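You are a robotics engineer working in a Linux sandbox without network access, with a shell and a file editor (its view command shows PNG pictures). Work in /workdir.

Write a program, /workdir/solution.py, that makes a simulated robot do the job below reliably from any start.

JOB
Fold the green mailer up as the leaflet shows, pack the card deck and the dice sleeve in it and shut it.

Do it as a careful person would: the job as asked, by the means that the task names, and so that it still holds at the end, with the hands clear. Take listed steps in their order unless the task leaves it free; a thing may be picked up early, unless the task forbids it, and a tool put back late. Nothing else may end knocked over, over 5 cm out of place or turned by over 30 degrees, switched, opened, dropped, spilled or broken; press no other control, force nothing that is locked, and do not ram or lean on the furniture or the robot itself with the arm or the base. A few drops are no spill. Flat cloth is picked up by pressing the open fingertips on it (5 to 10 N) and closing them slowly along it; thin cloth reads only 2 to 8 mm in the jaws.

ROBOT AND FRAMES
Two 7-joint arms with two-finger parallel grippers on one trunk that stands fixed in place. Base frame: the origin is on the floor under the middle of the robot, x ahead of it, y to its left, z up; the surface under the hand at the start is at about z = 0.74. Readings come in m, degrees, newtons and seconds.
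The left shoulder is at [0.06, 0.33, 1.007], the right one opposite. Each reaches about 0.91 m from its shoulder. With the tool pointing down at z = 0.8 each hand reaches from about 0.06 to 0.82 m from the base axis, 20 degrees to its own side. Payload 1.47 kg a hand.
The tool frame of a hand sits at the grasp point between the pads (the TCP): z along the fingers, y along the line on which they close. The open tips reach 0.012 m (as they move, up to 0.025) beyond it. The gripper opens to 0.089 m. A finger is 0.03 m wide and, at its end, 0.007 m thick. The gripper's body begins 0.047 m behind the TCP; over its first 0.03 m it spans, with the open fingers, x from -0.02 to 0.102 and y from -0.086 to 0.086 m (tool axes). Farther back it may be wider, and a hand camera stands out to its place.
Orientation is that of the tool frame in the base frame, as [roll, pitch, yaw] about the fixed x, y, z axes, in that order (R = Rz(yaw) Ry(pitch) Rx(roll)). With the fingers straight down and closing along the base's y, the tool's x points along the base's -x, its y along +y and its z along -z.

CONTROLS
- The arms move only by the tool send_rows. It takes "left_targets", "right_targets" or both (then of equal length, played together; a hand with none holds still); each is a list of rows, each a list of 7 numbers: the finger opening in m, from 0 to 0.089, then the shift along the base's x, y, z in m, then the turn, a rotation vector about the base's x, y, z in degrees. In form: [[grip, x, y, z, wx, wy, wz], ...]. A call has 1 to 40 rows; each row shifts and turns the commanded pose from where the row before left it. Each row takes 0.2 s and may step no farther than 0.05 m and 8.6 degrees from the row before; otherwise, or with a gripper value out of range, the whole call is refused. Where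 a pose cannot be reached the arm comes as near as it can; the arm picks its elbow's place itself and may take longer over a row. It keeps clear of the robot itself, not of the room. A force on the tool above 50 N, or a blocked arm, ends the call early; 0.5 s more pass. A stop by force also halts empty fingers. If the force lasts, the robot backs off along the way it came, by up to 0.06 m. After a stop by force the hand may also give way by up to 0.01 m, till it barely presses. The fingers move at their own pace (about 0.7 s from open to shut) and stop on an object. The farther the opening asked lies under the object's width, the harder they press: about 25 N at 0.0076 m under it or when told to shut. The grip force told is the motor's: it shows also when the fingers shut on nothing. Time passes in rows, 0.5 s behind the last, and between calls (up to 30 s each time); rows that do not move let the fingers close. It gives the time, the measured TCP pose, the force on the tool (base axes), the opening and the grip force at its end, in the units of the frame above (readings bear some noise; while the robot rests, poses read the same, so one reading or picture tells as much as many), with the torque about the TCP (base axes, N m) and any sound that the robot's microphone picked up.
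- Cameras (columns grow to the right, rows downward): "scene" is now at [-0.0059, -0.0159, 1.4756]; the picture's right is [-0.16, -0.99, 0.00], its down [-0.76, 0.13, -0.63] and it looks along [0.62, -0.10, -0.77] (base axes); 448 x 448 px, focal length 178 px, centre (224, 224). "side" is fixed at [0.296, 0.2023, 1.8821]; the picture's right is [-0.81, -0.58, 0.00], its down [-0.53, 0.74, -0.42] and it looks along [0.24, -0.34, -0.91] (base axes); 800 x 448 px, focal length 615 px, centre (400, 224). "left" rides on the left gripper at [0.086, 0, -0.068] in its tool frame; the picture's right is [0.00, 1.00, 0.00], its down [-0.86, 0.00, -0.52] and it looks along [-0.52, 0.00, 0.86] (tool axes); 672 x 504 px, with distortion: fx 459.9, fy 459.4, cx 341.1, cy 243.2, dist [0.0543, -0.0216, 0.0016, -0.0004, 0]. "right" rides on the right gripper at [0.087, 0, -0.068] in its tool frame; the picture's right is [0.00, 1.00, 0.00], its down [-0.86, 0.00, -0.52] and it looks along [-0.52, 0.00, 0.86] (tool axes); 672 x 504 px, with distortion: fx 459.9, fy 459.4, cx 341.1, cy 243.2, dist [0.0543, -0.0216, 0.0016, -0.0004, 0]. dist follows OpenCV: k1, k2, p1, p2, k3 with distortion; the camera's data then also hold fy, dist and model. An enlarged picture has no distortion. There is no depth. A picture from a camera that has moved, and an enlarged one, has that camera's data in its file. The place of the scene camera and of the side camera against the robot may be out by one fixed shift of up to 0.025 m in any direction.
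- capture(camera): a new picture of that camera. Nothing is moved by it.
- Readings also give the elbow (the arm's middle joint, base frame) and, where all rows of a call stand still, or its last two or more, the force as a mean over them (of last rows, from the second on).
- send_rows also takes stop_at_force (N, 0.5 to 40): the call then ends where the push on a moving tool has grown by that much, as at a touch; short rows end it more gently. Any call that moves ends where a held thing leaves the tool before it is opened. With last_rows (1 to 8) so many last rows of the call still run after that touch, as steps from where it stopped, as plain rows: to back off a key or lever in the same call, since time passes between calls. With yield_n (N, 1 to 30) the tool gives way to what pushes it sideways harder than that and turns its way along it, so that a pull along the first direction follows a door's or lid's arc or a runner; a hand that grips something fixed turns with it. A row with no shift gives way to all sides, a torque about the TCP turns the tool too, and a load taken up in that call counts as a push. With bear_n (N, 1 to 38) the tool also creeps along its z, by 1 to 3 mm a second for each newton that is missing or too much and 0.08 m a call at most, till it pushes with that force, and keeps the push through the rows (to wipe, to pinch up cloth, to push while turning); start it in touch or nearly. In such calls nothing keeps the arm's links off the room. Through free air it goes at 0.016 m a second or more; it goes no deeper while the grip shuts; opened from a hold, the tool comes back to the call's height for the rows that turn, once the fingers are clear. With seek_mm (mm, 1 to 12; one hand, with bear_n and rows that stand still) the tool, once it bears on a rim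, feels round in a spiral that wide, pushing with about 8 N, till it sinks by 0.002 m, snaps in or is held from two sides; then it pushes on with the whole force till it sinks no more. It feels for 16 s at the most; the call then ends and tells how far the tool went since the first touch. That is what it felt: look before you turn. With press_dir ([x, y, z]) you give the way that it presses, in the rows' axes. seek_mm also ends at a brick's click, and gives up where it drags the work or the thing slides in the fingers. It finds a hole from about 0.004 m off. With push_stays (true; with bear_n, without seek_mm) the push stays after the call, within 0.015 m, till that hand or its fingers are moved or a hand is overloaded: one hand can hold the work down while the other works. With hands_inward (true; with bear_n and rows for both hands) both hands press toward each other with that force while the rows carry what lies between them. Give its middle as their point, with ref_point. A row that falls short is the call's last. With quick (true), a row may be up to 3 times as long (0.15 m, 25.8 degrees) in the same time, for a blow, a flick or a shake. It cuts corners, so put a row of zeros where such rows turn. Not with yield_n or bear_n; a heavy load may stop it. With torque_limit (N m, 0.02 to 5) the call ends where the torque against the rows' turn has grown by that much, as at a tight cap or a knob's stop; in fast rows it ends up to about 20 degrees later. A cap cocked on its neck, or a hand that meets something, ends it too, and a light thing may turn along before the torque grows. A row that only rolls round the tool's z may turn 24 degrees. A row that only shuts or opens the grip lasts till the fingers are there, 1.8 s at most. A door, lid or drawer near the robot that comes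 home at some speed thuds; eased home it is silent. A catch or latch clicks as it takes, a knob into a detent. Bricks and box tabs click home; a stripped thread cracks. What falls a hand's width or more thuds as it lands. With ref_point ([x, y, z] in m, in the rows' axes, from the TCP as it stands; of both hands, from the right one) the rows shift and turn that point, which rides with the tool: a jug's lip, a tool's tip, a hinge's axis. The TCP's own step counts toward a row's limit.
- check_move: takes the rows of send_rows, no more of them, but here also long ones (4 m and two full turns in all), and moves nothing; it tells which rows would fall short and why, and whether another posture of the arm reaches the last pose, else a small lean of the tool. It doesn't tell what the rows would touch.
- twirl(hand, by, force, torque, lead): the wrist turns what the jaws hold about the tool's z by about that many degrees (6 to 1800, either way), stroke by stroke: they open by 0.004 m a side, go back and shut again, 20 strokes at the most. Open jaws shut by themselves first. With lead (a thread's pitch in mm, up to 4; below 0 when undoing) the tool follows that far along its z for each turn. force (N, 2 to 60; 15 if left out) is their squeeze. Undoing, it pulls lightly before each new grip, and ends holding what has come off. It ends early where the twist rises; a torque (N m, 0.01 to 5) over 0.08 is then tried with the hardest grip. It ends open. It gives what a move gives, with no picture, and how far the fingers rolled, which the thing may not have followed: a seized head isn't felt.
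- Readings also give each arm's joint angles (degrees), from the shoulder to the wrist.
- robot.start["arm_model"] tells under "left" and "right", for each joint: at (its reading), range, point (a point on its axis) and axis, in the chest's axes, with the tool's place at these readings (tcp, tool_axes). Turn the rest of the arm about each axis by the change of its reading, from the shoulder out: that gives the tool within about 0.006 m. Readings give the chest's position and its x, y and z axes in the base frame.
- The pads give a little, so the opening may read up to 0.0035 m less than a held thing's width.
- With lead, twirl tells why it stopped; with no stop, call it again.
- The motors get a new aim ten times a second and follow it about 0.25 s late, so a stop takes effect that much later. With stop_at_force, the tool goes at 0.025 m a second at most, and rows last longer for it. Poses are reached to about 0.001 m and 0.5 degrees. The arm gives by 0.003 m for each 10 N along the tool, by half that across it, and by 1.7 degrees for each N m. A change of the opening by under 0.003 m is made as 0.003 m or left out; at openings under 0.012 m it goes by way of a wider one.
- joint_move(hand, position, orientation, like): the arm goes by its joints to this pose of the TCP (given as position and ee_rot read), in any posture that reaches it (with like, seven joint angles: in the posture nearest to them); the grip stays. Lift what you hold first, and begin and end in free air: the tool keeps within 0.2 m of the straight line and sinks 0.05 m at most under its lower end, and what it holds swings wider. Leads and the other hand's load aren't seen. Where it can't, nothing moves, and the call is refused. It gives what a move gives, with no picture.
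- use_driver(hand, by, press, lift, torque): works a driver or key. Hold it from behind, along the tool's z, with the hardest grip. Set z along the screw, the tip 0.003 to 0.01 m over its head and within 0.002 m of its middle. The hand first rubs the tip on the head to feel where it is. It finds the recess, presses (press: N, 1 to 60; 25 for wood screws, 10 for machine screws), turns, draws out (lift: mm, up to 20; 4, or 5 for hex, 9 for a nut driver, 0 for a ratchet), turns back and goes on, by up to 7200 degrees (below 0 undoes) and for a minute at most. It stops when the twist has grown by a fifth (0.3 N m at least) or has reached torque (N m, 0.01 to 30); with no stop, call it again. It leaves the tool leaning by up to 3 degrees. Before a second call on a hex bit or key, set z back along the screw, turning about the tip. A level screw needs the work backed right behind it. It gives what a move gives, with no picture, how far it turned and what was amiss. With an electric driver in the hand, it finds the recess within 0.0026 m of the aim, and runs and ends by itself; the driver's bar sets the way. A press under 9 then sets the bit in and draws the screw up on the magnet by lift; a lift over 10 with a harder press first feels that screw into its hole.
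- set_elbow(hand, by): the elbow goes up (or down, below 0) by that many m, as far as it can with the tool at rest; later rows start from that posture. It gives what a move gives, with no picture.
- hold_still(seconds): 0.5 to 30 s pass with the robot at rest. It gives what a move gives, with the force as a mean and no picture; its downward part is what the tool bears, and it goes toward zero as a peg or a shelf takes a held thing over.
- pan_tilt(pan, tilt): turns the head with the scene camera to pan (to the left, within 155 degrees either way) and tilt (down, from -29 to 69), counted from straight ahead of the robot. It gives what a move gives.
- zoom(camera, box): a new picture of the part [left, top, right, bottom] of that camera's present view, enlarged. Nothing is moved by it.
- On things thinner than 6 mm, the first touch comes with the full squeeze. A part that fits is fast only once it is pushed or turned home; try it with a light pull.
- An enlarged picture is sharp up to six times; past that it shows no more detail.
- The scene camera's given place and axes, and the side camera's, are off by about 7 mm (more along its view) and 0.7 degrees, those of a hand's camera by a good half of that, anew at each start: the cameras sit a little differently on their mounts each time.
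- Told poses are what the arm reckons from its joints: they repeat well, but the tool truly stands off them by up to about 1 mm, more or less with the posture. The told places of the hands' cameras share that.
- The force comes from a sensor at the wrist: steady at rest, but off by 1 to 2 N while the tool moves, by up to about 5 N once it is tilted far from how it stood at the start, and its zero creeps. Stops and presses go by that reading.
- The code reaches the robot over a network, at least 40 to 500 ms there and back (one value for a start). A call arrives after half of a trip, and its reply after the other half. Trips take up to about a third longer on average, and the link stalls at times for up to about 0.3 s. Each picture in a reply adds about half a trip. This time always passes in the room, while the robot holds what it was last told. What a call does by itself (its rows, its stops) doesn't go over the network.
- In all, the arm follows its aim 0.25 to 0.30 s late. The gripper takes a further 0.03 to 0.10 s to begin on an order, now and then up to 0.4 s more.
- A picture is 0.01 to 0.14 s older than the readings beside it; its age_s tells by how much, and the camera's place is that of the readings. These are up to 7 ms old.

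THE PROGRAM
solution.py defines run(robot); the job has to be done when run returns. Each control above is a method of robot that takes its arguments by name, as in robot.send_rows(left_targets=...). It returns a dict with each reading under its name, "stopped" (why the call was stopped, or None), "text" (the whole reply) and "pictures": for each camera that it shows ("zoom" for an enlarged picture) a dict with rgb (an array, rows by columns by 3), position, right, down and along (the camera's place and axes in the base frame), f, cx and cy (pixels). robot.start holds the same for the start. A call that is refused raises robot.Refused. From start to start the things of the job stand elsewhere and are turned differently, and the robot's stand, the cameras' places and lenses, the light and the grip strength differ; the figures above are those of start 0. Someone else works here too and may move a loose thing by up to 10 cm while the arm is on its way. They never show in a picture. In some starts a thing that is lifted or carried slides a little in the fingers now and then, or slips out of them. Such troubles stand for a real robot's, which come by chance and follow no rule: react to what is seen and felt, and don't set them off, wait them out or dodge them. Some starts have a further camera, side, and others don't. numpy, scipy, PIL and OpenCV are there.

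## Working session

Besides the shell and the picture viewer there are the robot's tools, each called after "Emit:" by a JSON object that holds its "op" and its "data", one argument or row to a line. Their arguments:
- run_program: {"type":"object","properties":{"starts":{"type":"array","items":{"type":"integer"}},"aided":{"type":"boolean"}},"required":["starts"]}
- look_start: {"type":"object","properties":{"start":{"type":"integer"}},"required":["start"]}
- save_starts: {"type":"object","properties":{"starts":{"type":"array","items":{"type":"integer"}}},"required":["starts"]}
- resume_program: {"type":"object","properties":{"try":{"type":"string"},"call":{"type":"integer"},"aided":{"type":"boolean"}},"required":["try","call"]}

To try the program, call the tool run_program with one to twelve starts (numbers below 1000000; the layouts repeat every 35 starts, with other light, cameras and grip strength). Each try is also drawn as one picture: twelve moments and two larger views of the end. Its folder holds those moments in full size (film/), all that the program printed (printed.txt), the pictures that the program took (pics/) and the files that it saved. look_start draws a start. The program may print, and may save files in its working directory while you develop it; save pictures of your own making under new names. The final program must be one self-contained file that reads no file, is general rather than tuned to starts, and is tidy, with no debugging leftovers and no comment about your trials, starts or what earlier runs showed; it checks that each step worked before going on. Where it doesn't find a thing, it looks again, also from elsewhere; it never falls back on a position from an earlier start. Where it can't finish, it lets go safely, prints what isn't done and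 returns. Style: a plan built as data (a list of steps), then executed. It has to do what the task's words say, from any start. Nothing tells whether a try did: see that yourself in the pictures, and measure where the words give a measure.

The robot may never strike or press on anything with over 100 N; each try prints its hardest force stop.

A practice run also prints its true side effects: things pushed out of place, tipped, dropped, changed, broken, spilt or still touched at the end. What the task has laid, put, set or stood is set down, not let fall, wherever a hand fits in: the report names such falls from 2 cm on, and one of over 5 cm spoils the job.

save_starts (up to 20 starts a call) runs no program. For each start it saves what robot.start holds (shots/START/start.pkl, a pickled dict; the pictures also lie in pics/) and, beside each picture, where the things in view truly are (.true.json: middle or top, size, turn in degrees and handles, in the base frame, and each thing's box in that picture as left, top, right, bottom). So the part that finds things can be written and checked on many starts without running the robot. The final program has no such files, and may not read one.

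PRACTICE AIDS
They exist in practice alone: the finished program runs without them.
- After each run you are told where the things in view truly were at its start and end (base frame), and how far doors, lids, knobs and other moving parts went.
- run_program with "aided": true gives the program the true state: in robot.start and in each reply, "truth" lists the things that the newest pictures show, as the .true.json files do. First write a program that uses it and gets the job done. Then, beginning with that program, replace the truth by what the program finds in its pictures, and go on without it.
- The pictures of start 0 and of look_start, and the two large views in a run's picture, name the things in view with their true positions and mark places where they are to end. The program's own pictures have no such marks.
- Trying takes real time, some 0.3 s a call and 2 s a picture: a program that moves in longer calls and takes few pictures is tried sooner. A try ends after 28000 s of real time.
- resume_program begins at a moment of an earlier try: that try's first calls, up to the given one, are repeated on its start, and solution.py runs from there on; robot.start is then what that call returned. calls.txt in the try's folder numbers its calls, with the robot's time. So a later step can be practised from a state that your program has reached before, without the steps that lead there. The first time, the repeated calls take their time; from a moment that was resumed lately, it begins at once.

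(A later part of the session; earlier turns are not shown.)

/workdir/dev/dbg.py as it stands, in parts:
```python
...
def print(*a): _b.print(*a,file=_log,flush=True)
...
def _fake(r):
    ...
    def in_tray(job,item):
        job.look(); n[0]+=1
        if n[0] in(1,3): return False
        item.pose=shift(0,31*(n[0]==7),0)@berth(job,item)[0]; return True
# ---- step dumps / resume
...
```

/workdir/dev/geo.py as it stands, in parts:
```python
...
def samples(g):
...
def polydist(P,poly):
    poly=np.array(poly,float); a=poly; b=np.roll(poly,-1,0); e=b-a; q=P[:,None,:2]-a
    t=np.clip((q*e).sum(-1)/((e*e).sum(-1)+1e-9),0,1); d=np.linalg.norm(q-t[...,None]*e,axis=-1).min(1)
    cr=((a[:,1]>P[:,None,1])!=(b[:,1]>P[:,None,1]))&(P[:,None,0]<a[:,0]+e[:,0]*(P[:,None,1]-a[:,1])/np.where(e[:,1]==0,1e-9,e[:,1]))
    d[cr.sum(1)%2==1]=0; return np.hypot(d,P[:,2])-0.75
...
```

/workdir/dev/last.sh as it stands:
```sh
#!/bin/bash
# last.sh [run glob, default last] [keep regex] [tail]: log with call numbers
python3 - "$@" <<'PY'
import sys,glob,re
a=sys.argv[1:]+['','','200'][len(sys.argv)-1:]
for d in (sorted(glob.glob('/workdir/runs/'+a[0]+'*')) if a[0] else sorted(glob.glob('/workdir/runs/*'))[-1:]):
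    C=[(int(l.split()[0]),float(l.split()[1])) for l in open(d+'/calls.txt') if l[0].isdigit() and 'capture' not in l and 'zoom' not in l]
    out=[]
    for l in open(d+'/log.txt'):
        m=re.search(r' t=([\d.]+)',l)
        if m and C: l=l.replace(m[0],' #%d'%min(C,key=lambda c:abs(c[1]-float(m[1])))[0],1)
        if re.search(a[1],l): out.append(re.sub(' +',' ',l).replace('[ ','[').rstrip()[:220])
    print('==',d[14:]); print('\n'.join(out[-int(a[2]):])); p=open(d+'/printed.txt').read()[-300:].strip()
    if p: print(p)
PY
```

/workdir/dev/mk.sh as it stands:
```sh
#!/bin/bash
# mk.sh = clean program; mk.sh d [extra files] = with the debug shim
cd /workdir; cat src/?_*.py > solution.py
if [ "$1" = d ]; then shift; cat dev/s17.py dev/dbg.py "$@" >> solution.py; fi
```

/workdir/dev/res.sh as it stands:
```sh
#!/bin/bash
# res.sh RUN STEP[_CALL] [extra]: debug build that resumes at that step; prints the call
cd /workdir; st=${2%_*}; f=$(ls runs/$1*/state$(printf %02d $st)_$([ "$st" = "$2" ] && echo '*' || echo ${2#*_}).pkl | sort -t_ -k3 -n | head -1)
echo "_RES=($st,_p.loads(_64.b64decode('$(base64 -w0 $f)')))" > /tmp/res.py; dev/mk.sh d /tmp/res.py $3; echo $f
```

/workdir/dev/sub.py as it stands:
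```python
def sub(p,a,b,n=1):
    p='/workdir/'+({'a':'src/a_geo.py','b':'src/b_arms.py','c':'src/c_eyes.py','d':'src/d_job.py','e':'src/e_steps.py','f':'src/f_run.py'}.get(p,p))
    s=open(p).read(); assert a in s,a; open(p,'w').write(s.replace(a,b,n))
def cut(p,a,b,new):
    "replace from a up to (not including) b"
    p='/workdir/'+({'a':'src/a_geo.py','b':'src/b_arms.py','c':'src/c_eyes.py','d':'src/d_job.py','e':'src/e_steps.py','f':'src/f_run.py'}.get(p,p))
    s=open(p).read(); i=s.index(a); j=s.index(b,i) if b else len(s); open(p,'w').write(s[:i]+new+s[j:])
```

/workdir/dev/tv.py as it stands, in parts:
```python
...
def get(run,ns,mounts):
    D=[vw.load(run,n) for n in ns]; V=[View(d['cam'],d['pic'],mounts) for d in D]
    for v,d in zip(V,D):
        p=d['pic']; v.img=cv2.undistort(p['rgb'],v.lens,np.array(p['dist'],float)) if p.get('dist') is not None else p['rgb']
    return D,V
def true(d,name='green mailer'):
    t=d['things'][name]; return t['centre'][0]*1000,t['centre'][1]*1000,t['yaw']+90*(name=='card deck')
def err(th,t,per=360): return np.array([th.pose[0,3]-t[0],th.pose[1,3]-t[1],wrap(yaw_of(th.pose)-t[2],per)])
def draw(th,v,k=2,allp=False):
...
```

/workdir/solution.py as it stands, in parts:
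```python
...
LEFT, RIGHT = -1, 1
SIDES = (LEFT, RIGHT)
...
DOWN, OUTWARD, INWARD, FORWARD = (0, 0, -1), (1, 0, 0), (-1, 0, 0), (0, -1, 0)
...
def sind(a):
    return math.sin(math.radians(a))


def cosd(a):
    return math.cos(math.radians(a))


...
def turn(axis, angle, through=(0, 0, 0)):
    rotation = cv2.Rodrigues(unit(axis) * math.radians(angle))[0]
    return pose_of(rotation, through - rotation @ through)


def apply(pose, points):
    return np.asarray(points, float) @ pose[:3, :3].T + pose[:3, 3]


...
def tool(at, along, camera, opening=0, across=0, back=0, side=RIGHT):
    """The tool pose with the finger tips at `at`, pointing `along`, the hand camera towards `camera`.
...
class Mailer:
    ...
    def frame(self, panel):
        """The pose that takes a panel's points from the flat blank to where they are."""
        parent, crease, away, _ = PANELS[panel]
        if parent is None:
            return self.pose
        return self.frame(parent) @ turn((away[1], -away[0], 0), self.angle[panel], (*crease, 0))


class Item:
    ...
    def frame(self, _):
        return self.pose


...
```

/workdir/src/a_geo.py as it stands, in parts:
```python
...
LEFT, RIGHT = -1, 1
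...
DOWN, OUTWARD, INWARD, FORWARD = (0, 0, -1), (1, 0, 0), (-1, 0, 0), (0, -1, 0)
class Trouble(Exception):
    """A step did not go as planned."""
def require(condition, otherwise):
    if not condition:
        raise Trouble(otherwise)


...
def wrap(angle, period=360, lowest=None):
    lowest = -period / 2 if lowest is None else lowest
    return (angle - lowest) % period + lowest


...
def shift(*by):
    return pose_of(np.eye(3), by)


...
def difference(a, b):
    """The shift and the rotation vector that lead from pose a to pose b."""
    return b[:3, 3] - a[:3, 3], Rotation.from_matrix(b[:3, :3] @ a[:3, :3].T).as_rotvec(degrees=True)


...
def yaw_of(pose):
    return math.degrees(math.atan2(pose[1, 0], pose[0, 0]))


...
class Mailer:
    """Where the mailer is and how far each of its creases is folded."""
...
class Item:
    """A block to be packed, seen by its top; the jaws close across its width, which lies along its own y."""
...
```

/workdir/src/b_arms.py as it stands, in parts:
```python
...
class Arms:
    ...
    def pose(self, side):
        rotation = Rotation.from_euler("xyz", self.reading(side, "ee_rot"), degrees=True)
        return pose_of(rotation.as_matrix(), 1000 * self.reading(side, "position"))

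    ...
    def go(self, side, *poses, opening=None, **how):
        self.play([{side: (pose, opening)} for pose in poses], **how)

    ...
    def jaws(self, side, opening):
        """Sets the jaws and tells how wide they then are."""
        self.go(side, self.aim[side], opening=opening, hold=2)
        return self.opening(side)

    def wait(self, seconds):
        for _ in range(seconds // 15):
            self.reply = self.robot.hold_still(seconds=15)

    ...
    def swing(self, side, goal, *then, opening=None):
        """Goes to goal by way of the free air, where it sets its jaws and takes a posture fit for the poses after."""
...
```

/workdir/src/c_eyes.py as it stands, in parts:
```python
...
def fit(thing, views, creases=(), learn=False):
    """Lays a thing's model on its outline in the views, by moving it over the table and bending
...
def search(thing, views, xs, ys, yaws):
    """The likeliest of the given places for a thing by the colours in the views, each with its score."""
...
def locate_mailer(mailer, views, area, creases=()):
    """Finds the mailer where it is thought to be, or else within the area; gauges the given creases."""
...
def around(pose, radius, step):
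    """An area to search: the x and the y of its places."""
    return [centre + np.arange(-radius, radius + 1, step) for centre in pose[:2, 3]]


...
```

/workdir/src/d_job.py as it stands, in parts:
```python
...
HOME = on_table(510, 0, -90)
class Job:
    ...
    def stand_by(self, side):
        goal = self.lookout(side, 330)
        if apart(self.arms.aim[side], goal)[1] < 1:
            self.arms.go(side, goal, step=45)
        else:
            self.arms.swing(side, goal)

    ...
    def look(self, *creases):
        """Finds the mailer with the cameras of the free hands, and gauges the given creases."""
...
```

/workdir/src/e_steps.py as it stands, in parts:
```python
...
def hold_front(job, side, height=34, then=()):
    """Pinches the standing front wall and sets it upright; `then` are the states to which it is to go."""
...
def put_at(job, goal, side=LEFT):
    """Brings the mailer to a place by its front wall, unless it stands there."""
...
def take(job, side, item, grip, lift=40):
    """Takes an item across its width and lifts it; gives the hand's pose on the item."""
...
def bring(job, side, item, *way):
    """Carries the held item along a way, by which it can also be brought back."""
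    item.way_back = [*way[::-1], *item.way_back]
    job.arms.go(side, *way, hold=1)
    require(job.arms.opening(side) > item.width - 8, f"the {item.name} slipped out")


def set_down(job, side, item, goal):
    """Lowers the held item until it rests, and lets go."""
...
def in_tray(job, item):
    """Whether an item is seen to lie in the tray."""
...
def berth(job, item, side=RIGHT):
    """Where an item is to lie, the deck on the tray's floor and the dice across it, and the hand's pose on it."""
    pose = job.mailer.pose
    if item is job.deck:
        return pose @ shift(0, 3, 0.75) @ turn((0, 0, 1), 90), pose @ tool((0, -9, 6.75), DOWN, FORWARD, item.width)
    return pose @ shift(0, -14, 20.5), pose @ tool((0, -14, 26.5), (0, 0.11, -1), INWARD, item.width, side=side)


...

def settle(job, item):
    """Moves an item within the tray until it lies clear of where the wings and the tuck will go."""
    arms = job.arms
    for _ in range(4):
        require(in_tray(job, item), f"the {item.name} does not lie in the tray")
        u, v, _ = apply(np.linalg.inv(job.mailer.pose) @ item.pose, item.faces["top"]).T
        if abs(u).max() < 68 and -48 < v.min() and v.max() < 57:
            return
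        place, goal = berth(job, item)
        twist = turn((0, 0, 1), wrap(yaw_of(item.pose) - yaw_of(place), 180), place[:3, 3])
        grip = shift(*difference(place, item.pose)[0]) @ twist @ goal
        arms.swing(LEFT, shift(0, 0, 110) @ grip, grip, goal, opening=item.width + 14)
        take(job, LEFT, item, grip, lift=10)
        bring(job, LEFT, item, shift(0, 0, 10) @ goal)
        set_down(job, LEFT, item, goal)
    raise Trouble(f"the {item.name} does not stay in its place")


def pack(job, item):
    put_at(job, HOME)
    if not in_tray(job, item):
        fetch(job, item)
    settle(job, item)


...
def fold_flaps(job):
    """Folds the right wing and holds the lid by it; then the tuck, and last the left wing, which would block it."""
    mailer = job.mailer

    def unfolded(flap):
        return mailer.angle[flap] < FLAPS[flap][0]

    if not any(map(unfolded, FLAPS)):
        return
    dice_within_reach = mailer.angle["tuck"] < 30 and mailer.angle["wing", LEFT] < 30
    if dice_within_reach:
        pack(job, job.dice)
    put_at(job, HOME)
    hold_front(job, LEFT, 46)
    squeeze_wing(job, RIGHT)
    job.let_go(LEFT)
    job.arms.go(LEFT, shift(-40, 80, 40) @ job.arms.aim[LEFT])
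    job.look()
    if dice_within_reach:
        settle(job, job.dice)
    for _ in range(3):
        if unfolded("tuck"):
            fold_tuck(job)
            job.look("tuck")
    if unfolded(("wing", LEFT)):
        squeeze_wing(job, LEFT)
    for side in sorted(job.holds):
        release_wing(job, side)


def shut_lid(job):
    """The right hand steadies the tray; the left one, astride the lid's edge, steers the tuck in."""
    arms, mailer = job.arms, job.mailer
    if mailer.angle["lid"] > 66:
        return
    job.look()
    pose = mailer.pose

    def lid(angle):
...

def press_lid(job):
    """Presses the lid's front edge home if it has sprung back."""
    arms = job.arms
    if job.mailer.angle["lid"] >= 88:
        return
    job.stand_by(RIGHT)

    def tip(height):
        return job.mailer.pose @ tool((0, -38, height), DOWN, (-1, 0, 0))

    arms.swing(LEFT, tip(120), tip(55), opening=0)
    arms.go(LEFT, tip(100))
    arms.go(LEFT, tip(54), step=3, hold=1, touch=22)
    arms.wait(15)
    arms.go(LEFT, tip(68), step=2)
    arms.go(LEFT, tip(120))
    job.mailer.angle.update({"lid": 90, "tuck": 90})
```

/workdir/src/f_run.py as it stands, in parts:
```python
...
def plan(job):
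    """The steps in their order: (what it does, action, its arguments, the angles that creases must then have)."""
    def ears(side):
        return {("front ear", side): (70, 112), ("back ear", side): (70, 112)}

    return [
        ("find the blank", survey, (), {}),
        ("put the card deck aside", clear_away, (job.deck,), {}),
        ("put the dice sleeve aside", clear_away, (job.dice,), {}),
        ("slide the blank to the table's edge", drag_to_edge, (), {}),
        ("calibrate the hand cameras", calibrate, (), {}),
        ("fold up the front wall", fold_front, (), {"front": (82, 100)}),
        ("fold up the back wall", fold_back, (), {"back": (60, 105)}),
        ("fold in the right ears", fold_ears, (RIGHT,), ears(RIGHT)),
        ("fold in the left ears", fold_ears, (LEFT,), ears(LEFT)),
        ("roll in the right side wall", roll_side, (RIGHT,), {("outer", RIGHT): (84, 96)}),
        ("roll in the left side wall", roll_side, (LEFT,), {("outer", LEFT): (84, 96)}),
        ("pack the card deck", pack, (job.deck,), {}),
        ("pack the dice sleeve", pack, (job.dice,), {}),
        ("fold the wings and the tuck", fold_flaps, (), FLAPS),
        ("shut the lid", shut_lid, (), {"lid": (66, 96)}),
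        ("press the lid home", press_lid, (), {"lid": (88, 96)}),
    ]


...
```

```bash
cd /workdir && for r in 053 052; do dev/last.sh $r 'INdice' 6 | sed -E 's/ \|.*(dbox|IN)/ \1/' | cut -c1-120; done
```

```text
== 053_start1
set_down:1159<fetch<pack:1230 #433 INdice=-1,-14,31,0,0 iL=93
== 053_start11
set_down:1159<fetch<pack:1230 #460 INdice=-0,-12,31,-1,0
== 053_start12
set_down:1159<fetch<pack:1230 #447 INdice=-0,-14,31,0,0
pinch:648<hold_front<fold_flaps:1304 #462 INdice=33,-14,31,-5,0
set_down:1159<settle<fold_flaps:1310 #492 INdice=0,-14,31,2,0 wR=172
== 053_start16
set_down:1159<fetch<pack:1230 #469 INdice=-1,-14,31,0,0
squeeze_wing<fold_flaps:1316 #522 INdice=32,-14,31,-7,5 wL=172 wR=172
shut_lid:1357 #548 INdice=33,-14,31,-2,22 tu=113 li=71 wR=102 wL=99
shut_lid:1361 #553 INdice=29,-14,31,0,22 li=72 tu=108 wR=100 wL=99
press_lid:1381 #593 INdice=22,-15,31,2,0 li=87 wL=99
== 053_start17
set_down:1159<fetch<pack:1230 #470 INdice=-0,-14,31,0,0
== 053_start18
set_down:1159<fetch<pack:1230 #478 INdice=-2,-14,31,0,0
== 053_start19
set_down:1159<fetch<pack:1230 #430 INdice=-1,-14,31,0,0
== 053_start4
set_down:1159<fetch<pack:1230 #455 INdice=-0,-14,31,0,0
== 052_start0
set_down:1134<fetch<pack:1208 #442 INdice=1,-12,31,-1,0
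squeeze_wing<fold_flaps:1272 #463 INdice=-31,-12,30,6,7 wR=76
pinch:646<take<settle<pack<fold_flaps:1269 #516 INdice=-31,-14,32,5,10 wL=99
set_down:1134<settle<pack<fold_flaps:1269 #521 INdice=-3,-15,31,-1,0 wR=104 wL=99 tu=3
fold_tuck<fold_flaps:1277 #554 INdice=-3,-12,36,0,4 wR=172 tu=76
fold_tuck<fold_flaps:1277 #555 INdice=-3,-14,31,0,0 wR=172 tu=83
== 052_start12
set_down:1134<fetch<pack:1208 #440 INdice=-0,-14,31,0,0
fold_tuck<fold_flaps:1277 #534 INdice=-1,-13,34,0,2 wR=172 tu=63 wL=95
fold_tuck<fold_flaps:1277 #535 INdice=-1,-13,31,-1,0 wR=172 tu=85 li=-4 wL=95
swing:388<hold_front<put_at<fold_flaps:1270 #577 INdice=-0,-16,31,0,0 wL=99 tu=67 wR=103
== 052_start13
set_down:1134<fetch<pack:1208 #425 INdice=-1,-14,31,0,0
swing:388<squeeze_wing<fold_flaps:1272 #443 INdice=-31,-14,30,7,11
pinch:646<take<settle<fold_flaps:1276 #464 INdice=-32,-16,32,4,13 wR=172
set_down:1134<settle<fold_flaps:1276 #469 INdice=-4,-13,31,1,0 wR=172
== 052_start14
set_down:1134<fetch<pack:1208 #440 INdice=-2,-13,31,0,0
fold_tuck<fold_flaps:1277 #476 INdice=-2,-9,31,-1,0 wR=172 tu=84
== 052_start15
set_down:1134<fetch<pack:1208 #498 INdice=-0,-14,31,0,0
== 052_start16

== 052_start2
set_down:1134<fetch<pack:1208 #448 INdice=-2,-15,31,0,0
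== 052_start4
fold_tuck<fold_flaps:1277 #485 INdice=-31,-16,29,10,20 wR=172 tu=-12 li=-4
pinch:646<take<settle<pack<fold_flaps:1269 #525 INdice=-32,-17,31,6,19 wL=99
set_down:1134<settle<pack<fold_flaps:1269 #530 INdice=-1,-14,31,0,0 wR=104 wL=99
squeeze_wing<fold_flaps:1278 #574 INdice=30,-13,31,-12,0 wR=172 wL=120
pinch:646<take<settle<pack<fold_flaps:1269 #602 INdice=30,-15,32,-12,7 wR=104
relieve<stand_clear:734 #605 INdice=28,-21,31,-12,0 wR=104 wL=93 tu=6
```

```bash
cd /workdir; cat dev/geo.py | head -60; dev/mk.sh; cat > /tmp/t2.py <<'E'
from tv import *
ims=[]
for run,ns in (('053_start16',[70,71]),('053_start1',[65,66]),('053_start11',[72,73]),('053_start12',[68,69]),('053_start17',[71,72]),('053_start18',[72,73]),('053_start19',[64,65]),('053_start4',[67,68])):
    D,V=get(run,ns,{}); V[0].mounts.update(D[0]['mounts'])
    m=Mailer(D[0]['pose'],D[0]['angle']); m.locked={1,-1}; locate_mailer(m,V,around(m.pose,130,10))
    it=Item("dice sleeve", "red", "pale", 104, 26, 22); it.pose=m.pose@shift(0,-14,20.5)
    it.pose,sc=search(it,V,*around(m.pose,70,4),np.arange(0,180,6))[0]; q=fit(it,V)
    print(run,round(sc,2),round(q,2),err(it,true(D[0],'dice sleeve'),180))
    if run=='053_start16': ims=[draw(it,v,1,True) for v in V]
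cv2.imwrite('/tmp/s.png',np.hstack(ims)[...,::-1])
E
dev/py /tmp/t2.py
```

```text
import numpy as np, math, cv2
def tipz(g): return 55*math.sqrt(1-((g/2-9)/55)**2)-30.6
def boxv(x,y,z): return np.array([[a,b,c] for a in x for b in y for c in z],float)
def link(p,q,w,x):
    p=np.array(p,float);q=np.array(q,float);d=(q-p)/np.linalg.norm(q-p);n=np.array([-d[1],d[0]])
    return np.array([[a,*(e+n*b)] for a in(-x,x) for b in(-w,w) for e in(p-d*w*.7,q+d*w*.7)])
def parts(g):
    g=max(g,1.5); zt=tipz(g); P={}; h=g/2
    phi=math.atan2(zt-60.4+91,h+26-35); el=np.array([35,-91])+50*np.array([math.cos(phi-0.47),math.sin(phi-0.47)])
    for s in(-1,1):
        m=np.array([1,s,1]); n='+' if s>0 else '-'
        P['pad'+n]=boxv((-15.5,15.5),(h,h+6.5),(zt-40,zt))*m
        P['bak'+n]=boxv((-10,10),(h+6.5,h+12.5),(zt-42,zt-8))*m
        P['knu'+n]=link((h+11,zt-45),(h+26,zt-60),7,15)*m
        P['ink'+n]=link((h+11,zt-45),(20,-76),6,15)*m
        P['out'+n]=link((h+26,zt-60),el,6,7)*m
        P['ouu'+n]=link((35,-91),el,6,7)*m
    b=boxv((-1,1),(-1,1),(-125,-47)); b[:,0]*=np.where(b[:,2]>-60,20,36); b[:,1]*=50; P['body']=b
    P['wri']=boxv((-36,36),(-36,36),(-290,-125)); P['cam']=boxv((78,104),(-14,14),(-94,-66)); P['sbx']=boxv((-55,-31),(-17,17),(-118,-78))
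    P['stk']=np.array([[x+a,b,z+a] for x,z in((36,-120),(85,-85)) for a in(-4,4) for b in(-4,4)],float)
    return P
_c={}
def samples(g):
    g=round(g)
    if g not in _c:
        pts=[];lab=[]
        for n,V in parts(g).items():
            V=V.reshape(2,2,2,3); k=[max(2,int(np.linalg.norm(d)/(3 if n[:3] in('pad','bak') else 5 if n[:3]!='wri' else 10))+1) for d in(V[1,0,0]-V[0,0,0],V[0,1,0]-V[0,0,0],V[0,0,1]-V[0,0,0])]
            A,B,C=np.meshgrid(*[np.linspace(0,1,i) for i in k],indexing='ij'); on=(A%1==0)|(B%1==0)|(C%1==0); A,B,C=A[on],B[on],C[on]
            p=sum(((A if i else 1-A)*(B if j else 1-B)*(C if l else 1-C))[:,None]*V[i,j,l] for i in(0,1) for j in(0,1) for l in(0,1))
            pts.append(p);lab+=[n]*len(p)
        _c[g]=(np.vstack(pts),np.array(lab))
    return _c[g]
def polydist(P,poly):
    poly=np.array(poly,float); a=poly; b=np.roll(poly,-1,0); e=b-a; q=P[:,None,:2]-a
    t=np.clip((q*e).sum(-1)/((e*e).sum(-1)+1e-9),0,1); d=np.linalg.norm(q-t[...,None]*e,axis=-1).min(1)
    cr=((a[:,1]>P[:,None,1])!=(b[:,1]>P[:,None,1]))&(P[:,None,0]<a[:,0]+e[:,0]*(P[:,None,1]-a[:,1])/np.where(e[:,1]==0,1e-9,e[:,1]))
    d[cr.sum(1)%2==1]=0; return np.hypot(d,P[:,2])-0.75
def draw(items,eye,at,size=(500,420),f=1.25):
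    "items: (points Nx3, colour, convex?) orthographic painter"
    w=np.array(eye,float);w/=np.linalg.norm(w);r=np.cross([0,0,1] if abs(w[2])<.99 else [0,1,0],w);r/=np.linalg.norm(r);u=np.cross(w,r)
    W,H=size; img=np.full((H,W,3),235,np.uint8); zb=np.full((H,W),-1e9); Y,X=np.mgrid[:H,:W]
    for V,col in items:
        q=np.stack([(V-at)@r*f+W/2,H/2-(V-at)@u*f,(V-at)@w],1); n=np.zeros(3)
        for i in range(len(q)): n+=np.cross(q[i]-q[0],q[(i+1)%len(q)]-q[0])
        m=np.zeros((H,W),np.uint8); pl=[np.round(q[:,:2]*16).astype(np.int32)]; cv2.fillPoly(m,pl,1,shift=4); cv2.polylines(m,pl,True,2,shift=4); y,x=np.nonzero(m)
        z=np.clip(q[0,2]-(n[0]*(x-q[0,0])+n[1]*(y-q[0,1]))/n[2],q[:,2].min(),q[:,2].max()) if abs(n[2])>1e-6 else np.full(len(x),q[:,2].mean())
        ok=z>zb[y,x]; y,x=y[ok],x[ok]; zb[y,x]=z[ok]; sh=.6+.4*abs(n[2])/(np.linalg.norm(n*[1,1,1/f])*f+1e-9); img[y,x]=np.where((m[y,x]==2)[:,None],np.array(col)*.35,np.array(col)*min(sh,1))
    return img
FACES=[(0,1,3,2),(4,5,7,6),(0,1,5,4),(2,3,7,6),(0,2,6,4),(1,3,7,5)]
053_start16 2.84 0.91 [ 0.22  1.88 -0.22]
053_start1 2.74 1.0 [ 0.56  0.06 -0.32]
053_start11 2.82 0.96 [ 0.23 -1.06 -0.62]
053_start12 2.81 1.0 [-0.4  -1.44  0.02]
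053_start17 2.83 0.99 [-0.79 -0.88 -0.27]
053_start18 2.8 0.99 [-0.19  0.27  0.47]
053_start19 2.85 1.0 [ 0.49 -0.7  -0.16]
053_start4 2.84 1.0 [ 1.16 -1.14  0.58]
```

View /tmp/s.png

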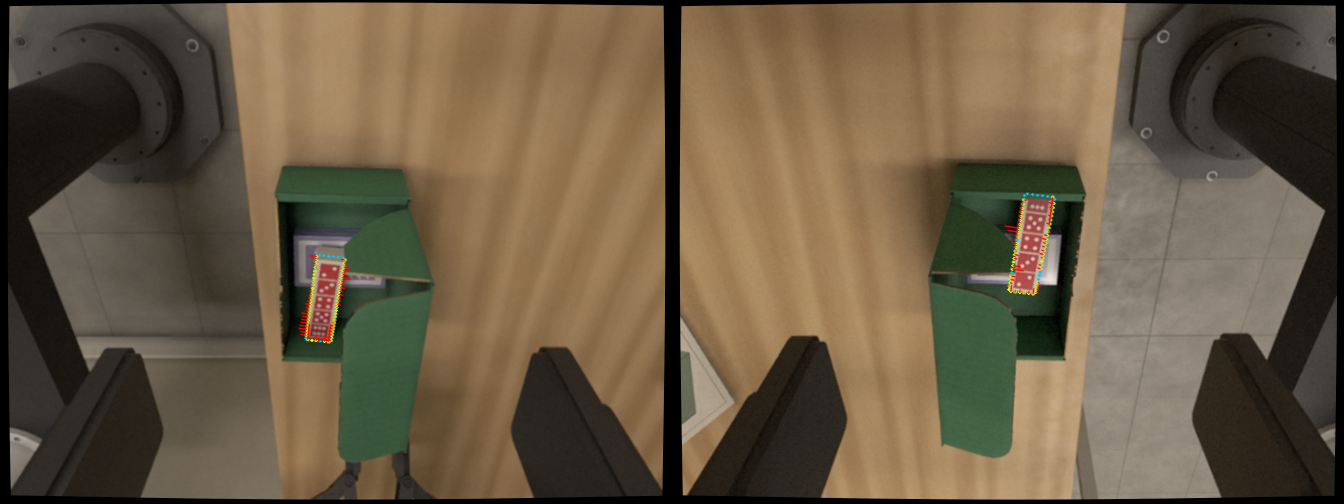

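```bash
cd /workdir && cat > /tmp/t3.py <<'E'
from solution import *
import geo
ang={'front':90,'back':90,'tuck':74,('wing',-1):99,('wing',1):104,**{(p,s):90 for p in('outer','ridge','inner','front ear','back ear') for s in SIDES}}
m=Mailer(np.eye(4),ang)
def clear(T,g):
    p,lab=geo.samples(g); w=apply(T,p); o={}
    for pn in('front','tuck','lid',('wing',-1),('wing',1),('inner',1),('inner',-1)):
        d=geo.polydist(apply(np.linalg.inv(m.frame(pn)),w),m.faces[pn][:,:2]); o[pn]=(d.min(),lab[d.argmin()])
    return o
for v in(-14,-9):
  for lean in(6,12,16,20,24):
    for z in (30,35):
      res={}
      for u,yw in((0,0),(16,-7),(-16,7)):
        T=shift(u,v,z)@turn((0,0,1),yw)@tool((0,0,0),(0,sind(lean),-cosd(lean)),INWARD,34,side=LEFT)
        for up in(0,12,24,36):
            for k,x in clear(shift(0,0,up)@T,36).items():
                k=(k,up>0)
                if x[0]<res.get(k,(99,))[0]: res[k]=x
      print(v,lean,z,' '.join(f"{k[0] if isinstance(k[0],str) else k[0][0]+str(k[0][1])}{'^'*k[1]}={x[0]:.0f}({x[1]})" for k,x in res.items() if x[0]<8))
E
dev/py /tmp/t3.py
```

```text
-14 6 30 front=4(knu+) tuck=-1(body) lid=3(ouu-) wing1=1(cam) front^=5(bak+) tuck^=-1(ouu-) lid^=3(ouu-) wing1^=1(cam)
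-14 6 35 front=5(bak+) tuck=-1(body) lid=3(ouu-) wing1=1(cam) front^=6(bak+) tuck^=-1(body) lid^=3(ouu-) wing1^=1(cam)
-14 12 30 front=0(knu+) tuck=-1(body) front^=3(bak+) tuck^=-1(body)
-14 12 35 front=1(bak+) tuck=-1(body) front^=4(bak+) tuck^=-1(body)
-14 16 30 front=-1(bak+) tuck=-0(body) front^=1(bak+) tuck^=-1(body)
-14 16 35 front=-1(bak+) tuck=-1(body) front^=2(bak+) tuck^=-1(body)
-14 20 30 front=-1(knu+) front^=-1(bak+) tuck^=0(ouu-)
-14 20 35 front=-1(bak+) tuck=8(body) front^=0(bak+) tuck^=-1(ouu-)
-14 24 30 front=-1(bak+) front^=-1(bak+) tuck^=4(ouu-)
-14 24 35 front=-1(bak+) front^=-1(bak+) tuck^=-0(ouu-)
-9 6 30 front=6(knu+) tuck=-1(body) lid=-0(out-) wing1=-0(cam) tuck^=-1(body) lid^=-0(out-) wing1^=-0(cam)
-9 6 35 tuck=-1(body) lid=-0(out-) wing1=-0(cam) tuck^=-1(body) lid^=-0(out-) wing1^=-0(cam)
-9 12 30 front=1(knu+) tuck=-0(body) lid=7(out-) wing1=5(cam) front^=8(bak+) tuck^=-1(body) lid^=7(out-) wing1^=5(cam)
-9 12 35 front=5(knu+) tuck=-0(body) lid=7(out-) wing1=5(cam) tuck^=-1(ouu-) lid^=7(out-) wing1^=5(cam)
-9 16 30 front=-1(knu+) tuck=-1(body) front^=6(bak+) tuck^=-1(body)
-9 16 35 front=2(knu+) tuck=-1(body) front^=7(bak+) tuck^=-1(body)
-9 20 30 front=0(knu+) tuck=4(body) front^=3(bak+) tuck^=-1(body)
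-9 20 35 front=0(knu+) tuck=3(body) front^=5(bak+) tuck^=-1(ouu-)
-9 24 30 front=-1(ink+) front^=1(knu+) tuck^=2(ouu-)
-9 24 35 front=-1(ink+) front^=3(bak+) tuck^=-0(ouu-)
```

```bash
cd /workdir && cat > /tmp/t3.py <<'E'
from solution import *
import geo
def gaps(T,g,tuck=74):
    p,lab=geo.samples(g); w=apply(T,p)
    low=w[w[:,2]<62.5]; f=low[:,1].min()+53 if len(low) else 99
    ev,ez=53.8-57.7*sind(tuck),166.5+57.7*cosd(tuck)
    k=(abs(w[:,2]-ez)<3)&(abs(w[:,0])<70); return f,ev-w[k,1].max()
for g in (32,36):
 for lean in(12,15,18,21,24):
    o=''
    for up in(0,10,20,30,36):
        T=shift(0,-14+(g-26)/2-2.5,34+up)@tool((0,0,0),(0,sind(lean),-cosd(lean)),INWARD,g,side=LEFT)
        o+=' | %3.0f %3.0f'%gaps(T,g)
    print(g,lean,o)
E
dev/py /tmp/t3.py; grep -n "INdice" runs/04*/log.txt | sed -E 's/ \|.*(INdice)/ \1/' | cut -c1-140 | grep -E "INdice=-?(2|3)[0-9]" | head
```

```text
32 12  |   5  -8 |   7 -10 |   9 -13 |  17 -14 |  99 -16
32 15  |   3  -1 |   5  -3 |   8  -6 |  17  -9 |  99 -13
32 18  |  -4   7 |   4   4 |   7   1 |  17  -3 |  99  -7
32 21  | -10  15 |   2  11 |   7   7 |  10   4 |  18  -1
32 24  | -16  23 |   0  18 |   5  14 |  10  10 |  19  -0
36 12  |   5 -10 |   7 -12 |   9 -14 |  17 -16 |  99 -18
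36 15  |   3  -3 |   5  -5 |   8  -8 |  17 -11 |  99 -15
36 18  |  -3   5 |   4   2 |   7  -1 |  10  -5 |  18 -10
36 21  | -10  13 |   2   9 |   6   5 |  10   1 |  19  -8
36 24  | -21  20 |   0  16 |   5  12 |   9   7 |  19  -3
runs/045_start6/log.txt:6:pinch:617<hold_front<fold_flaps:1201 t=755.6 INdice=-30,-15,30,11,11 
runs/048_start0/log.txt:342:swing:373<squeeze_wing<fold_flaps:1220 t=1004.4 INdice=-31,-12,31,8,5 
runs/048_start0/log.txt:378:shut_lid:1265 t=1101.1 INdice=-32,-12,30,4,17 tu=112 li=69 wR=103 wL=98
runs/048_start0/log.txt:380:shut_lid:1267 t=1115.9 INdice=-31,-13,30,2,22 li=73 tu=102 wR=103 wL=94
runs/048_start0/log.txt:390:press_lid:1287 t=1143.8 INdice=-27,-14,31,1,8 li=78 tu=100 wR=103 !! stopped in row 12 (left hand): the force on
runs/048_start0/log.txt:391:press_lid:1289 t=1162.5 INdice=-30,-13,30,0,21 li=86 tu=94 wR=103
```

```bash
cd /workdir && cat > /tmp/ed.py <<'E'
from sub import *
cut('e','def settle(job, item):','def pack(job, item):','''def lies_clear(job, item):
    """Whether an item in the tray leaves room for the wings and the tuck."""
    u, v, _ = apply(np.linalg.inv(job.mailer.pose) @ item.pose, item.faces["top"]).T
    return abs(u).max() < 68 and -48 < v.min() and v.max() < 57


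def settle(job, item):
    """Moves an item within the tray until it lies well."""
    for _ in range(4):
        require(in_tray(job, item), f"the {item.name} does not lie in the tray")
        if lies_clear(job, item):
            return
        place, goal = berth(job, item)
        twist = turn((0, 0, 1), wrap(yaw_of(item.pose) - yaw_of(place), 180), place[:3, 3])
        grip = shift(*difference(place, item.pose)[0]) @ twist @ goal
        job.stand_by(RIGHT)
        job.arms.swing(LEFT, shift(0, 0, 110) @ grip, grip, goal, opening=item.width + 14)
        take(job, LEFT, item, grip, lift=14)
        bring(job, LEFT, item, shift(0, 0, 14) @ goal)
        set_down(job, LEFT, item, goal)
    raise Trouble(f"the {item.name} does not stay in its place")


''')
cut('e','''    dice_within_reach = ''','''    put_at(job, HOME)
    hold_front(job, LEFT, 46)''','')
sub('e','''    if dice_within_reach:
        settle(job, job.dice)
''','')
sub('e','''def shut_lid(job):''','''def centre_dice(job):
    """Reaches in under the folded tuck and moves the dice back to the middle if a wing would land on them."""
    arms, dice = job.arms, job.dice

    def mark(at, height, lean, ahead=0):
        return job.mailer.pose @ at @ tool((0, -ahead, height), (0, sind(lean), -cosd(lean)), (1, 0, 0), 35)

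    def way_in(at):
        return [mark(at, 76, 24, 50), mark(at, 76, 24), mark(at, 52, 21), mark(at, 32, 15)]

    for _ in range(3):
        if not in_tray(job, dice) or lies_clear(job, dice):
            return
        place = np.linalg.inv(job.mailer.pose) @ dice.pose
        u, v, skew = *place[:2, 3], wrap(yaw_of(place), 180)
        entry = way_in(shift(u / 2, v - u / 2 * sind(skew) + 1, 0) @ turn((0, 0, 1), skew))
        exit_ = way_in(shift(-u / 2, -12, 0))[::-1]
        job.stand_by(RIGHT)
        arms.swing(LEFT, *entry, *exit_, opening=35)
        arms.go(LEFT, *entry[1:], step=5, hold=1, touch=10)
        arms.jaws(LEFT, dice.width - 6)
        arms.go(LEFT, entry[-1] @ shift(0, 0, -14), exit_[0] @ shift(0, 0, -14), step=5)
        arms.go(LEFT, exit_[0], step=5, hold=1, touch=7)
        arms.jaws(LEFT, 35)
        arms.go(LEFT, *exit_[1:], step=8)


def shut_lid(job):''')
cut('e','def press_lid(job):',None,'''def press_lid(job):
    """Presses the lid's front edge home if it has sprung back."""
    arms = job.arms

    def tip(height):
        return job.mailer.pose @ tool((0, -38, height), DOWN, (-1, 0, 0))

    for _ in range(3):
        if job.mailer.angle["lid"] >= 90:
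            return
        job.stand_by(RIGHT)
        arms.swing(LEFT, tip(120), tip(55), opening=0)
        arms.go(LEFT, tip(100))
        arms.go(LEFT, tip(52), step=3, hold=1, touch=32)
        arms.wait(15)
        arms.go(LEFT, shift(0, 0, 16) @ arms.aim[LEFT], step=2)
        arms.go(LEFT, tip(120))
        job.mailer.angle.update({"lid": 90, "tuck": 90})
        job.look("lid")
''')
sub('f','''        ("shut the lid",''','''        ("keep the dice sleeve clear of the wings", centre_dice, (), {}),
        ("shut the lid",''')
sub('dev/dbg.py','31*(n[0]==7)','31*(n[0] in(4,6))')
E
dev/py /tmp/ed.py; sed -n '/^def fold_flaps/,/^def centre_dice/p' src/e_steps.py; dev/mk.sh d && python3 dev/dry.py 330 500,0,-90 520,300,20 520,-300,20; PAN=1 python3 dev/dry.py 330 500,0,-90 520,300,20 520,-300,20 | grep -E "centre|settle"; dev/res.sh 053_start16 14
```

```text
def fold_flaps(job):
    """Folds the right wing and holds the lid by it; then the tuck, and last the left wing, which would block it."""
    mailer = job.mailer

    def unfolded(flap):
        return mailer.angle[flap] < FLAPS[flap][0]

    if not any(map(unfolded, FLAPS)):
        return
    put_at(job, HOME)
    hold_front(job, LEFT, 46)
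    squeeze_wing(job, RIGHT)
    job.let_go(LEFT)
    job.arms.go(LEFT, shift(-40, 80, 40) @ job.arms.aim[LEFT])
    job.look()
    for _ in range(3):
        if unfolded("tuck"):
            fold_tuck(job)
            job.look("tuck")
    if unfolded(("wing", LEFT)):
        squeeze_wing(job, LEFT)
    for side in sorted(job.holds):
        release_wing(job, side)


def centre_dice(job):
swing:390<settle<pack:1236 l:out/tu=-0 l:ouu/tu=-0
take:1110<settle<pack:1236 l:out/tu=-1 l:ouu/tu=-1 l:out/li=-0 l:ouu/li=-0
take:1111<settle<pack:1236 l:out/li=0 l:ouu/li=0 l:knu/fr=1
set_down:1159<settle<pack:1236 l:ouu/li=2 l:out/li=2 l:out/tu=2 l:ouu/tu=1
rise:375<swing<view_from<_look<in_tray<settle<pack:1236 l:out/tu=1 l:ouu/tu=1
centre_dice:1340 l:ouu/tu=-1 l:bod/tu=0 l:out/tu=2 l:knu/fr=1 l:ink/fr=2
centre_dice:1342 l:bod/tu=1
centre_dice:1343 l:bod/tu=-0
centre_dice:1345 l:bod/tu=0 l:ouu/tu=-1 l:out/tu=2
runs/053_start16/state14_535.pkl
```

Emit:
{"op": "resume_program", "data": {
  "try": "053_start16",
  "call": 535,
  "aided": true
}}

```text
start 16: the program ran to its end; ended at 1196 s after 35 calls; force stops 0; side effects: none; picture: runs/054_start16/film.png
truly, at the start (base frame, m): green mailer middle [0.539, -0.043, 0.741], turned -111.0 degrees; card deck middle [0.637, 0.353, 0.749], turned 168.0 degrees; green mailer inside top [0.543, -0.045, 0.742], turned -111.0 degrees; dice sleeve middle [0.576, -0.44, 0.751], turned 151.0 degrees; green mailer left inner wall middle [0.608, 0.132, 0.741], turned to 0.0 degrees (shut 90.0, open 0.0); green mailer left wall top middle [0.596, 0.101, 0.741], turned to 0.0 degrees (shut 90.0, open 0.0); green mailer right inner wall middle [0.47, -0.219, 0.741], turned to 0.0 degrees (shut 90.0, open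 0.0); green mailer right back ear middle [0.575, -0.178, 0.741], turned to 0.0 degrees (shut 90.0, open 0.0); green mailer right wall top middle [0.482, -0.188, 0.741], turned to 0.0 degrees (shut 90.0, open 0.0); green mailer left outer wall middle [0.584, 0.07, 0.741], turned to -0.0 degrees (shut 90.0, open 0.0); green mailer right lid wing middle [0.657, -0.204, 0.741], turned to 0.0 degrees (shut 90.0, open 0.0); green mailer right outer wall middle [0.494, -0.157, 0.741], turned to -0.0 degrees (shut 90.0, open 0.0); green mailer left front ear middle [0.503, 0.091, 0.741], turned to -0.0 degrees (shut 90.0, open 0.0); green mailer left back ear middle [0.657, 0.03, 0.741], turned to 0.0 degrees (shut 90.0, open 0.0); green mailer right front ear middle [0.421, -0.117, 0.741], turned to -0.0 degrees (shut 90.0, open 0.0); green mailer back wall middle [0.618, -0.074, 0.741], turned to -0.0 degrees (shut 90.0, open 0.0)
truly, at the end (base frame, m): green mailer middle [0.514, 0.002, 0.741], turned -91.0 degrees; card deck middle [0.516, 0.003, 0.751], turned 89.0 degrees; green mailer inside top [0.518, 0.002, 0.742], turned -91.0 degrees; dice sleeve middle [0.501, 0.003, 0.772], turned -92.0 degrees; green mailer left wall top middle [0.516, 0.091, 0.803], turned to 82.1 degrees (shut 90.0, open 0.0); green mailer right wall top middle [0.512, -0.086, 0.803], turned to 90.2 degrees (shut 90.0, open 0.0); green mailer left outer wall middle [0.516, 0.093, 0.772], turned to 89.6 degrees (shut 90.0, open 0.0); green mailer right outer wall middle [0.512, -0.089, 0.772], turned to 89.6 degrees (shut 90.0, open 0.0); green mailer left inner wall middle [0.516, 0.088, 0.773], turned to 97.2 degrees (shut 90.0, open 0.0); green mailer left lid wing middle [0.515,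 0.081, 0.778], turned to 99.1 degrees (shut 90.0, open 0.0); green mailer left front ear middle [0.485, 0.092, 0.771], turned to 89.5 degrees (shut 90.0, open 0.0); green mailer right inner wall middle [0.512, -0.084, 0.773], turned to 89.8 degrees (shut 90.0, open 0.0); green mailer left back ear middle [0.545, 0.09, 0.77], turned to 89.5 degrees (shut 90.0, open 0.0); green mailer right back ear middle [0.541, -0.087, 0.77], turned to 89.5 degrees (shut 90.0, open 0.0); green mailer right lid wing middle [0.512, -0.075, 0.778], turned to 103.2 degrees (shut 90.0, open 0.0); green mailer right front ear middle [0.481, -0.086, 0.771], turned to 89.7 degrees (shut 90.0, open 0.0)
truly, parts that move: green mailer left inner wall turns from 90 (shut) to 0 (open) degrees: 0 at the start, 0 to 105.8 on the way, 97.2 at the end; green mailer left wall top turns from 90 (shut) to 0 (open) degrees: 0 at the start, 0 to 103.4 on the way, 82.1 at the end; green mailer right inner wall turns from 90 (shut) to 0 (open) degrees: 0 at the start, 0 to 106.4 on the way, 89.8 at the end; green mailer right back ear turns from 90 (shut) to 0 (open) degrees: 0 at the start, -35 to 155.8 on the way, 89.5 at the end; green mailer right wall top turns from 90 (shut) to 0 (open) degrees: 0 at the start, 0 to 103.1 on the way, 90.2 at the end; green mailer left outer wall turns from 90 (shut) to 0 (open) degrees: -0 at the start, -0 to 90.4 on the way, 89.6 at the end; green mailer right lid wing turns from 90 (shut) to 0 (open) degrees: 0 at the start, 0 to 172 on the way, 103.2 at the end; green mailer right outer wall turns from 90 (shut) to 0 (open) degrees: -0 at the start, -0 to 90.4 on the way, 89.6 at the end
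```

```bash
cd /workdir; dev/last.sh 054 '.' 100 | cut -c1-170; dev/last.sh 054 . 1 >/dev/null; dev/last.sh 053_start16 'seat_tabs|STEP 1[0-3]|iL=|rL=' 60 | cut -c1-170 | tail -42
```

```text
== 054_start16
STEP 14 centre_dice call=535
 look centre_dice:1332 v2 q=0.97 err=0.6,0.4,-0.6 fr=90/90 ba=89/90
 item dice in_tray v2 True s=2.77 q=0.97 err=0.1,-0.1,0.0
STEP 15 shut_lid call=537
swing<shut_lid:1374 #540 |r e=0,1,0 F=0,0,1 g=50.0 dbox=-1,-0,0,1 INcard=-0,2,10,0,0 INdice=-1,-13,31,-1,0 wR=104 tu=72 wL=99 rL=82
shut_lid:1376 #542 |r e=0,0,0 F=0,-1,1 g=50.0 dbox=-1,-0,0,1 wR=104 tu=72 wL=99 rL=82
shut_lid:1377 #543 |r e=1,1,7 F=-4,-1,14 g=51.6 dbox=-1,-0,0,1 wR=104 tu=72 wL=99 rL=82
swing<shut_lid:1380 #546 |l e=0,-1,1 F=0,0,0 g=44.0 dbox=-1,-0,0,1 tu=72 wR=104 wL=99 rL=82
shut_lid:1381 #547 |l e=0,0,1 F=1,0,0 g=44.0 dbox=-1,-0,0,1 tu=72 wR=104 wL=99 rL=82
shut_lid:1382 #548 |l e=0,-1,0 F=0,0,1 g=44.4 dbox=-1,-0,0,1 tu=106 wR=104 wL=99 rL=82
shut_lid:1383 #549 |l e=0,0,0 F=0,0,2 g=30.4 dbox=-1,-0,0,1 tu=114 wR=104 wL=99 rL=82
shut_lid:1384 #550 |l e=-1,0,0 F=-1,0,2 g=48.0 dbox=0,-0,0,1 tu=111 li=70 wR=103 wL=99 rL=82 iL=97
shut_lid:1385 #551 |l e=1,0,-1 F=2,1,1 g=72.8 dbox=0,-0,0,1 tu=105 wR=103 li=68 wL=99 rL=82
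shut_lid:1386 #553 |l e=1,0,2 F=1,1,5 g=73.2 dbox=0,-0,0,1 wR=103 wL=99 rL=82
shut_lid:1388 #555 |r e=0,0,0 F=0,0,1 g=50.0 dbox=0,-0,0,1 wR=103 wL=99 rL=82
shut_lid:1389 #556 |r e=0,0,0 F=0,0,1 g=50.0 dbox=0,-0,0,1 wL=99 rL=82 iL=97 wR=103
shut_lid:1390 #557 |l e=1,0,2 F=1,1,0 g=72.4 dbox=0,-0,0,1 rL=82 wL=99 iL=97 wR=103
shut_lid:1391 #558 |l e=1,0,3 F=0,0,0 g=72.4 dbox=0,-0,0,1 rL=82 wL=99 wR=103 iL=97
 look v5 q=0.97 err=0.2,0.5,-0.5 fr=90/89 ba=91/91 li=93/91
STEP 16 press_lid call=566
 look v7 q=0.98 err=0.2,0.5,-0.5 fr=90/89 ba=91/91 li=92/91
The mailer is folded, packed and shut.
fold_back:944 #175 |r e=0,0,1 F=-1,-2,0 g=24.0 dbox=1,0,4,0 beR=10 rL=5
pinch<fold_back:945 #176 |r e=0,0,0 F=-1,-2,0 g=16.0 dbox=1,1,4,0 beR=14 rL=5
pinch<fold_back:945 #177 |r e=0,0,0 F=-1,-2,0 g=8.0 dbox=1,0,3,0 beR=21 rL=5
pinch<fold_back:945 #178 |r e=0,1,0 F=-2,1,0 g=2.0 dbox=1,-1,2,0 beR=30 rL=4
seat_tabs<roll_side:1058 #315 |r e=1,-1,-1 F=1,-2,-4 g=6.8 dbox=1,0,5,1 rR=74 iR=106
seat_tabs<roll_side:1058 #316 |r e=1,-1,-1 F=-1,1,-4 g=7.2 dbox=1,-1,6,1 rR=74 iR=106
pinch:648<seat_tabs<roll_side:1058 #317 |r e=1,-1,-1 F=-1,1,-4 g=7.2 dbox=2,-1,6,1 rR=74 iR=106
seat_tabs<roll_side:1058 #318 |r e=1,0,5 F=-5,0,6 g=6.8 dbox=1,1,0,1 rR=76 iR=105
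seat_tabs<roll_side:1058 #319 |r e=2,0,9 F=-8,0,18 g=6.4 dbox=1,1,0,1 rR=77 iR=104
seat_tabs<roll_side:1058 #320 |r e=2,0,13 F=-11,-1,25 g=6.8 dbox=2,1,0,1 rR=79 iR=102
seat_tabs<roll_side:1058 #321 |r e=3,1,16 F=-12,-2,30 g=6.8 dbox=2,1,0,1 !! heard: click, click
relieve:365<seat_tabs<roll_side:1058 #322 |r e=0,0,0 F=-4,1,0 g=6.8 dbox=2,1,0,1
seat_tabs<roll_side:1058 #323 |r e=1,0,0 F=0,0,0 g=19.6 dbox=0,1,0,1
seat_tabs<roll_side:1058 #324 |r e=0,-1,1 F=0,0,0 g=19.6 dbox=0,1,0,1
seat_tabs<roll_side:1058 #325 |r e=0,0,1 F=0,0,0 g=19.6 dbox=0,1,0,1
seat_tabs<roll_side:1058 #326 |r e=1,-1,0 F=0,0,0 g=19.6 dbox=0,1,0,1
STEP 10 roll_side call=336
curl_flap:991<gather_flap<roll_side:1057 #373 |l e=0,0,1 F=0,1,0 g=0.0 dbox=-1,-2,-0,0 rL=3 oL=6
glide:670<curl_flap<gather_flap<roll_side:1057 #374 |r e=-1,1,0 F=0,0,0 g=6.4 dbox=0,-1,1,0 iL=7 rL=8 oL=16
curl_flap:993<gather_flap<roll_side:1057 #375 |l e=0,-1,0 F=0,1,0 g=0.0 dbox=0,-2,0,0 iL=3 rL=3 oL=87
curl_flap:995<gather_flap<roll_side:1057 #376 |l e=1,0,4 F=1,1,6 g=0.0 dbox=-1,-3,0,0 rL=67 iL=6
curl_flap:996<gather_flap<roll_side:1057 #377 |l e=0,-1,2 F=1,0,3 g=0.0 dbox=0,-1,0,0 rL=103 iL=10
curl_flap:997<gather_flap<roll_side:1057 #378 |l e=0,0,1 F=1,0,0 g=0.0 dbox=0,-2,0,0 iL=4 rL=77
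curl_flap:998<gather_flap<roll_side:1057 #379 |l e=0,0,1 F=1,0,1 g=63.2 dbox=0,-2,0,0 rL=86 iL=5 oL=78
curl_flap:999<gather_flap<roll_side:1057 #380 |l e=0,0,1 F=0,0,1 g=52.0 dbox=0,-2,0,0 rL=93 iL=7 oL=84
gather_flap<roll_side:1057 #381 |l e=0,0,1 F=0,0,1 g=44.0 dbox=0,-2,0,0 iL=7 oL=87
gather_flap<roll_side:1057 #382 |l e=0,-1,1 F=1,0,1 g=44.0 dbox=0,-2,0,0 rL=98 iL=8
gather_flap<roll_side:1057 #383 |l e=0,0,1 F=0,0,1 g=40.4 dbox=0,-2,0,0 rL=102 iL=21
gather_flap<roll_side:1057 #384 |l e=0,0,1 F=1,0,1 g=29.2 dbox=0,-2,0,0 rL=102 iL=41
gather_flap<roll_side:1057 #385 |l e=0,0,1 F=0,-1,0 g=22.4 dbox=0,-2,0,0 rL=101 iL=57
seat_tabs<roll_side:1058 #387 |l e=1,0,0 F=1,1,0 g=9.2 dbox=0,-2,0,0 rL=86 iL=94
seat_tabs<roll_side:1058 #388 |l e=0,-1,0 F=2,0,0 g=6.8 dbox=-1,-2,1,0 rL=87 iL=93
pinch:648<seat_tabs<roll_side:1058 #389 |l e=0,-1,0 F=1,-1,0 g=6.8 dbox=-1,-2,1,0 rL=87 iL=93
seat_tabs<roll_side:1058 #390 |l e=2,-1,14 F=-11,2,30 g=6.4 dbox=0,-2,0,-1 !! heard: click, click
relieve:365<seat_tabs<roll_side:1058 #391 |l e=0,0,0 F=0,0,1 g=6.4 dbox=0,-3,0,-1
seat_tabs<roll_side:1058 #392 |l e=0,0,0 F=1,0,0 g=19.6 dbox=0,-2,0,0
seat_tabs<roll_side:1058 #393 |l e=-1,0,0 F=0,0,0 g=19.6 dbox=0,-2,0,0
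seat_tabs<roll_side:1058 #394 |l e=-1,-1,0 F=1,0,0 g=19.6 dbox=0,-2,0,0
seat_tabs<roll_side:1058 #395 |l e=0,0,0 F=1,0,0 g=19.6 dbox=0,-2,0,0
STEP 11 pack call=405
STEP 12 pack call=451
STEP 13 fold_flaps call=476
```

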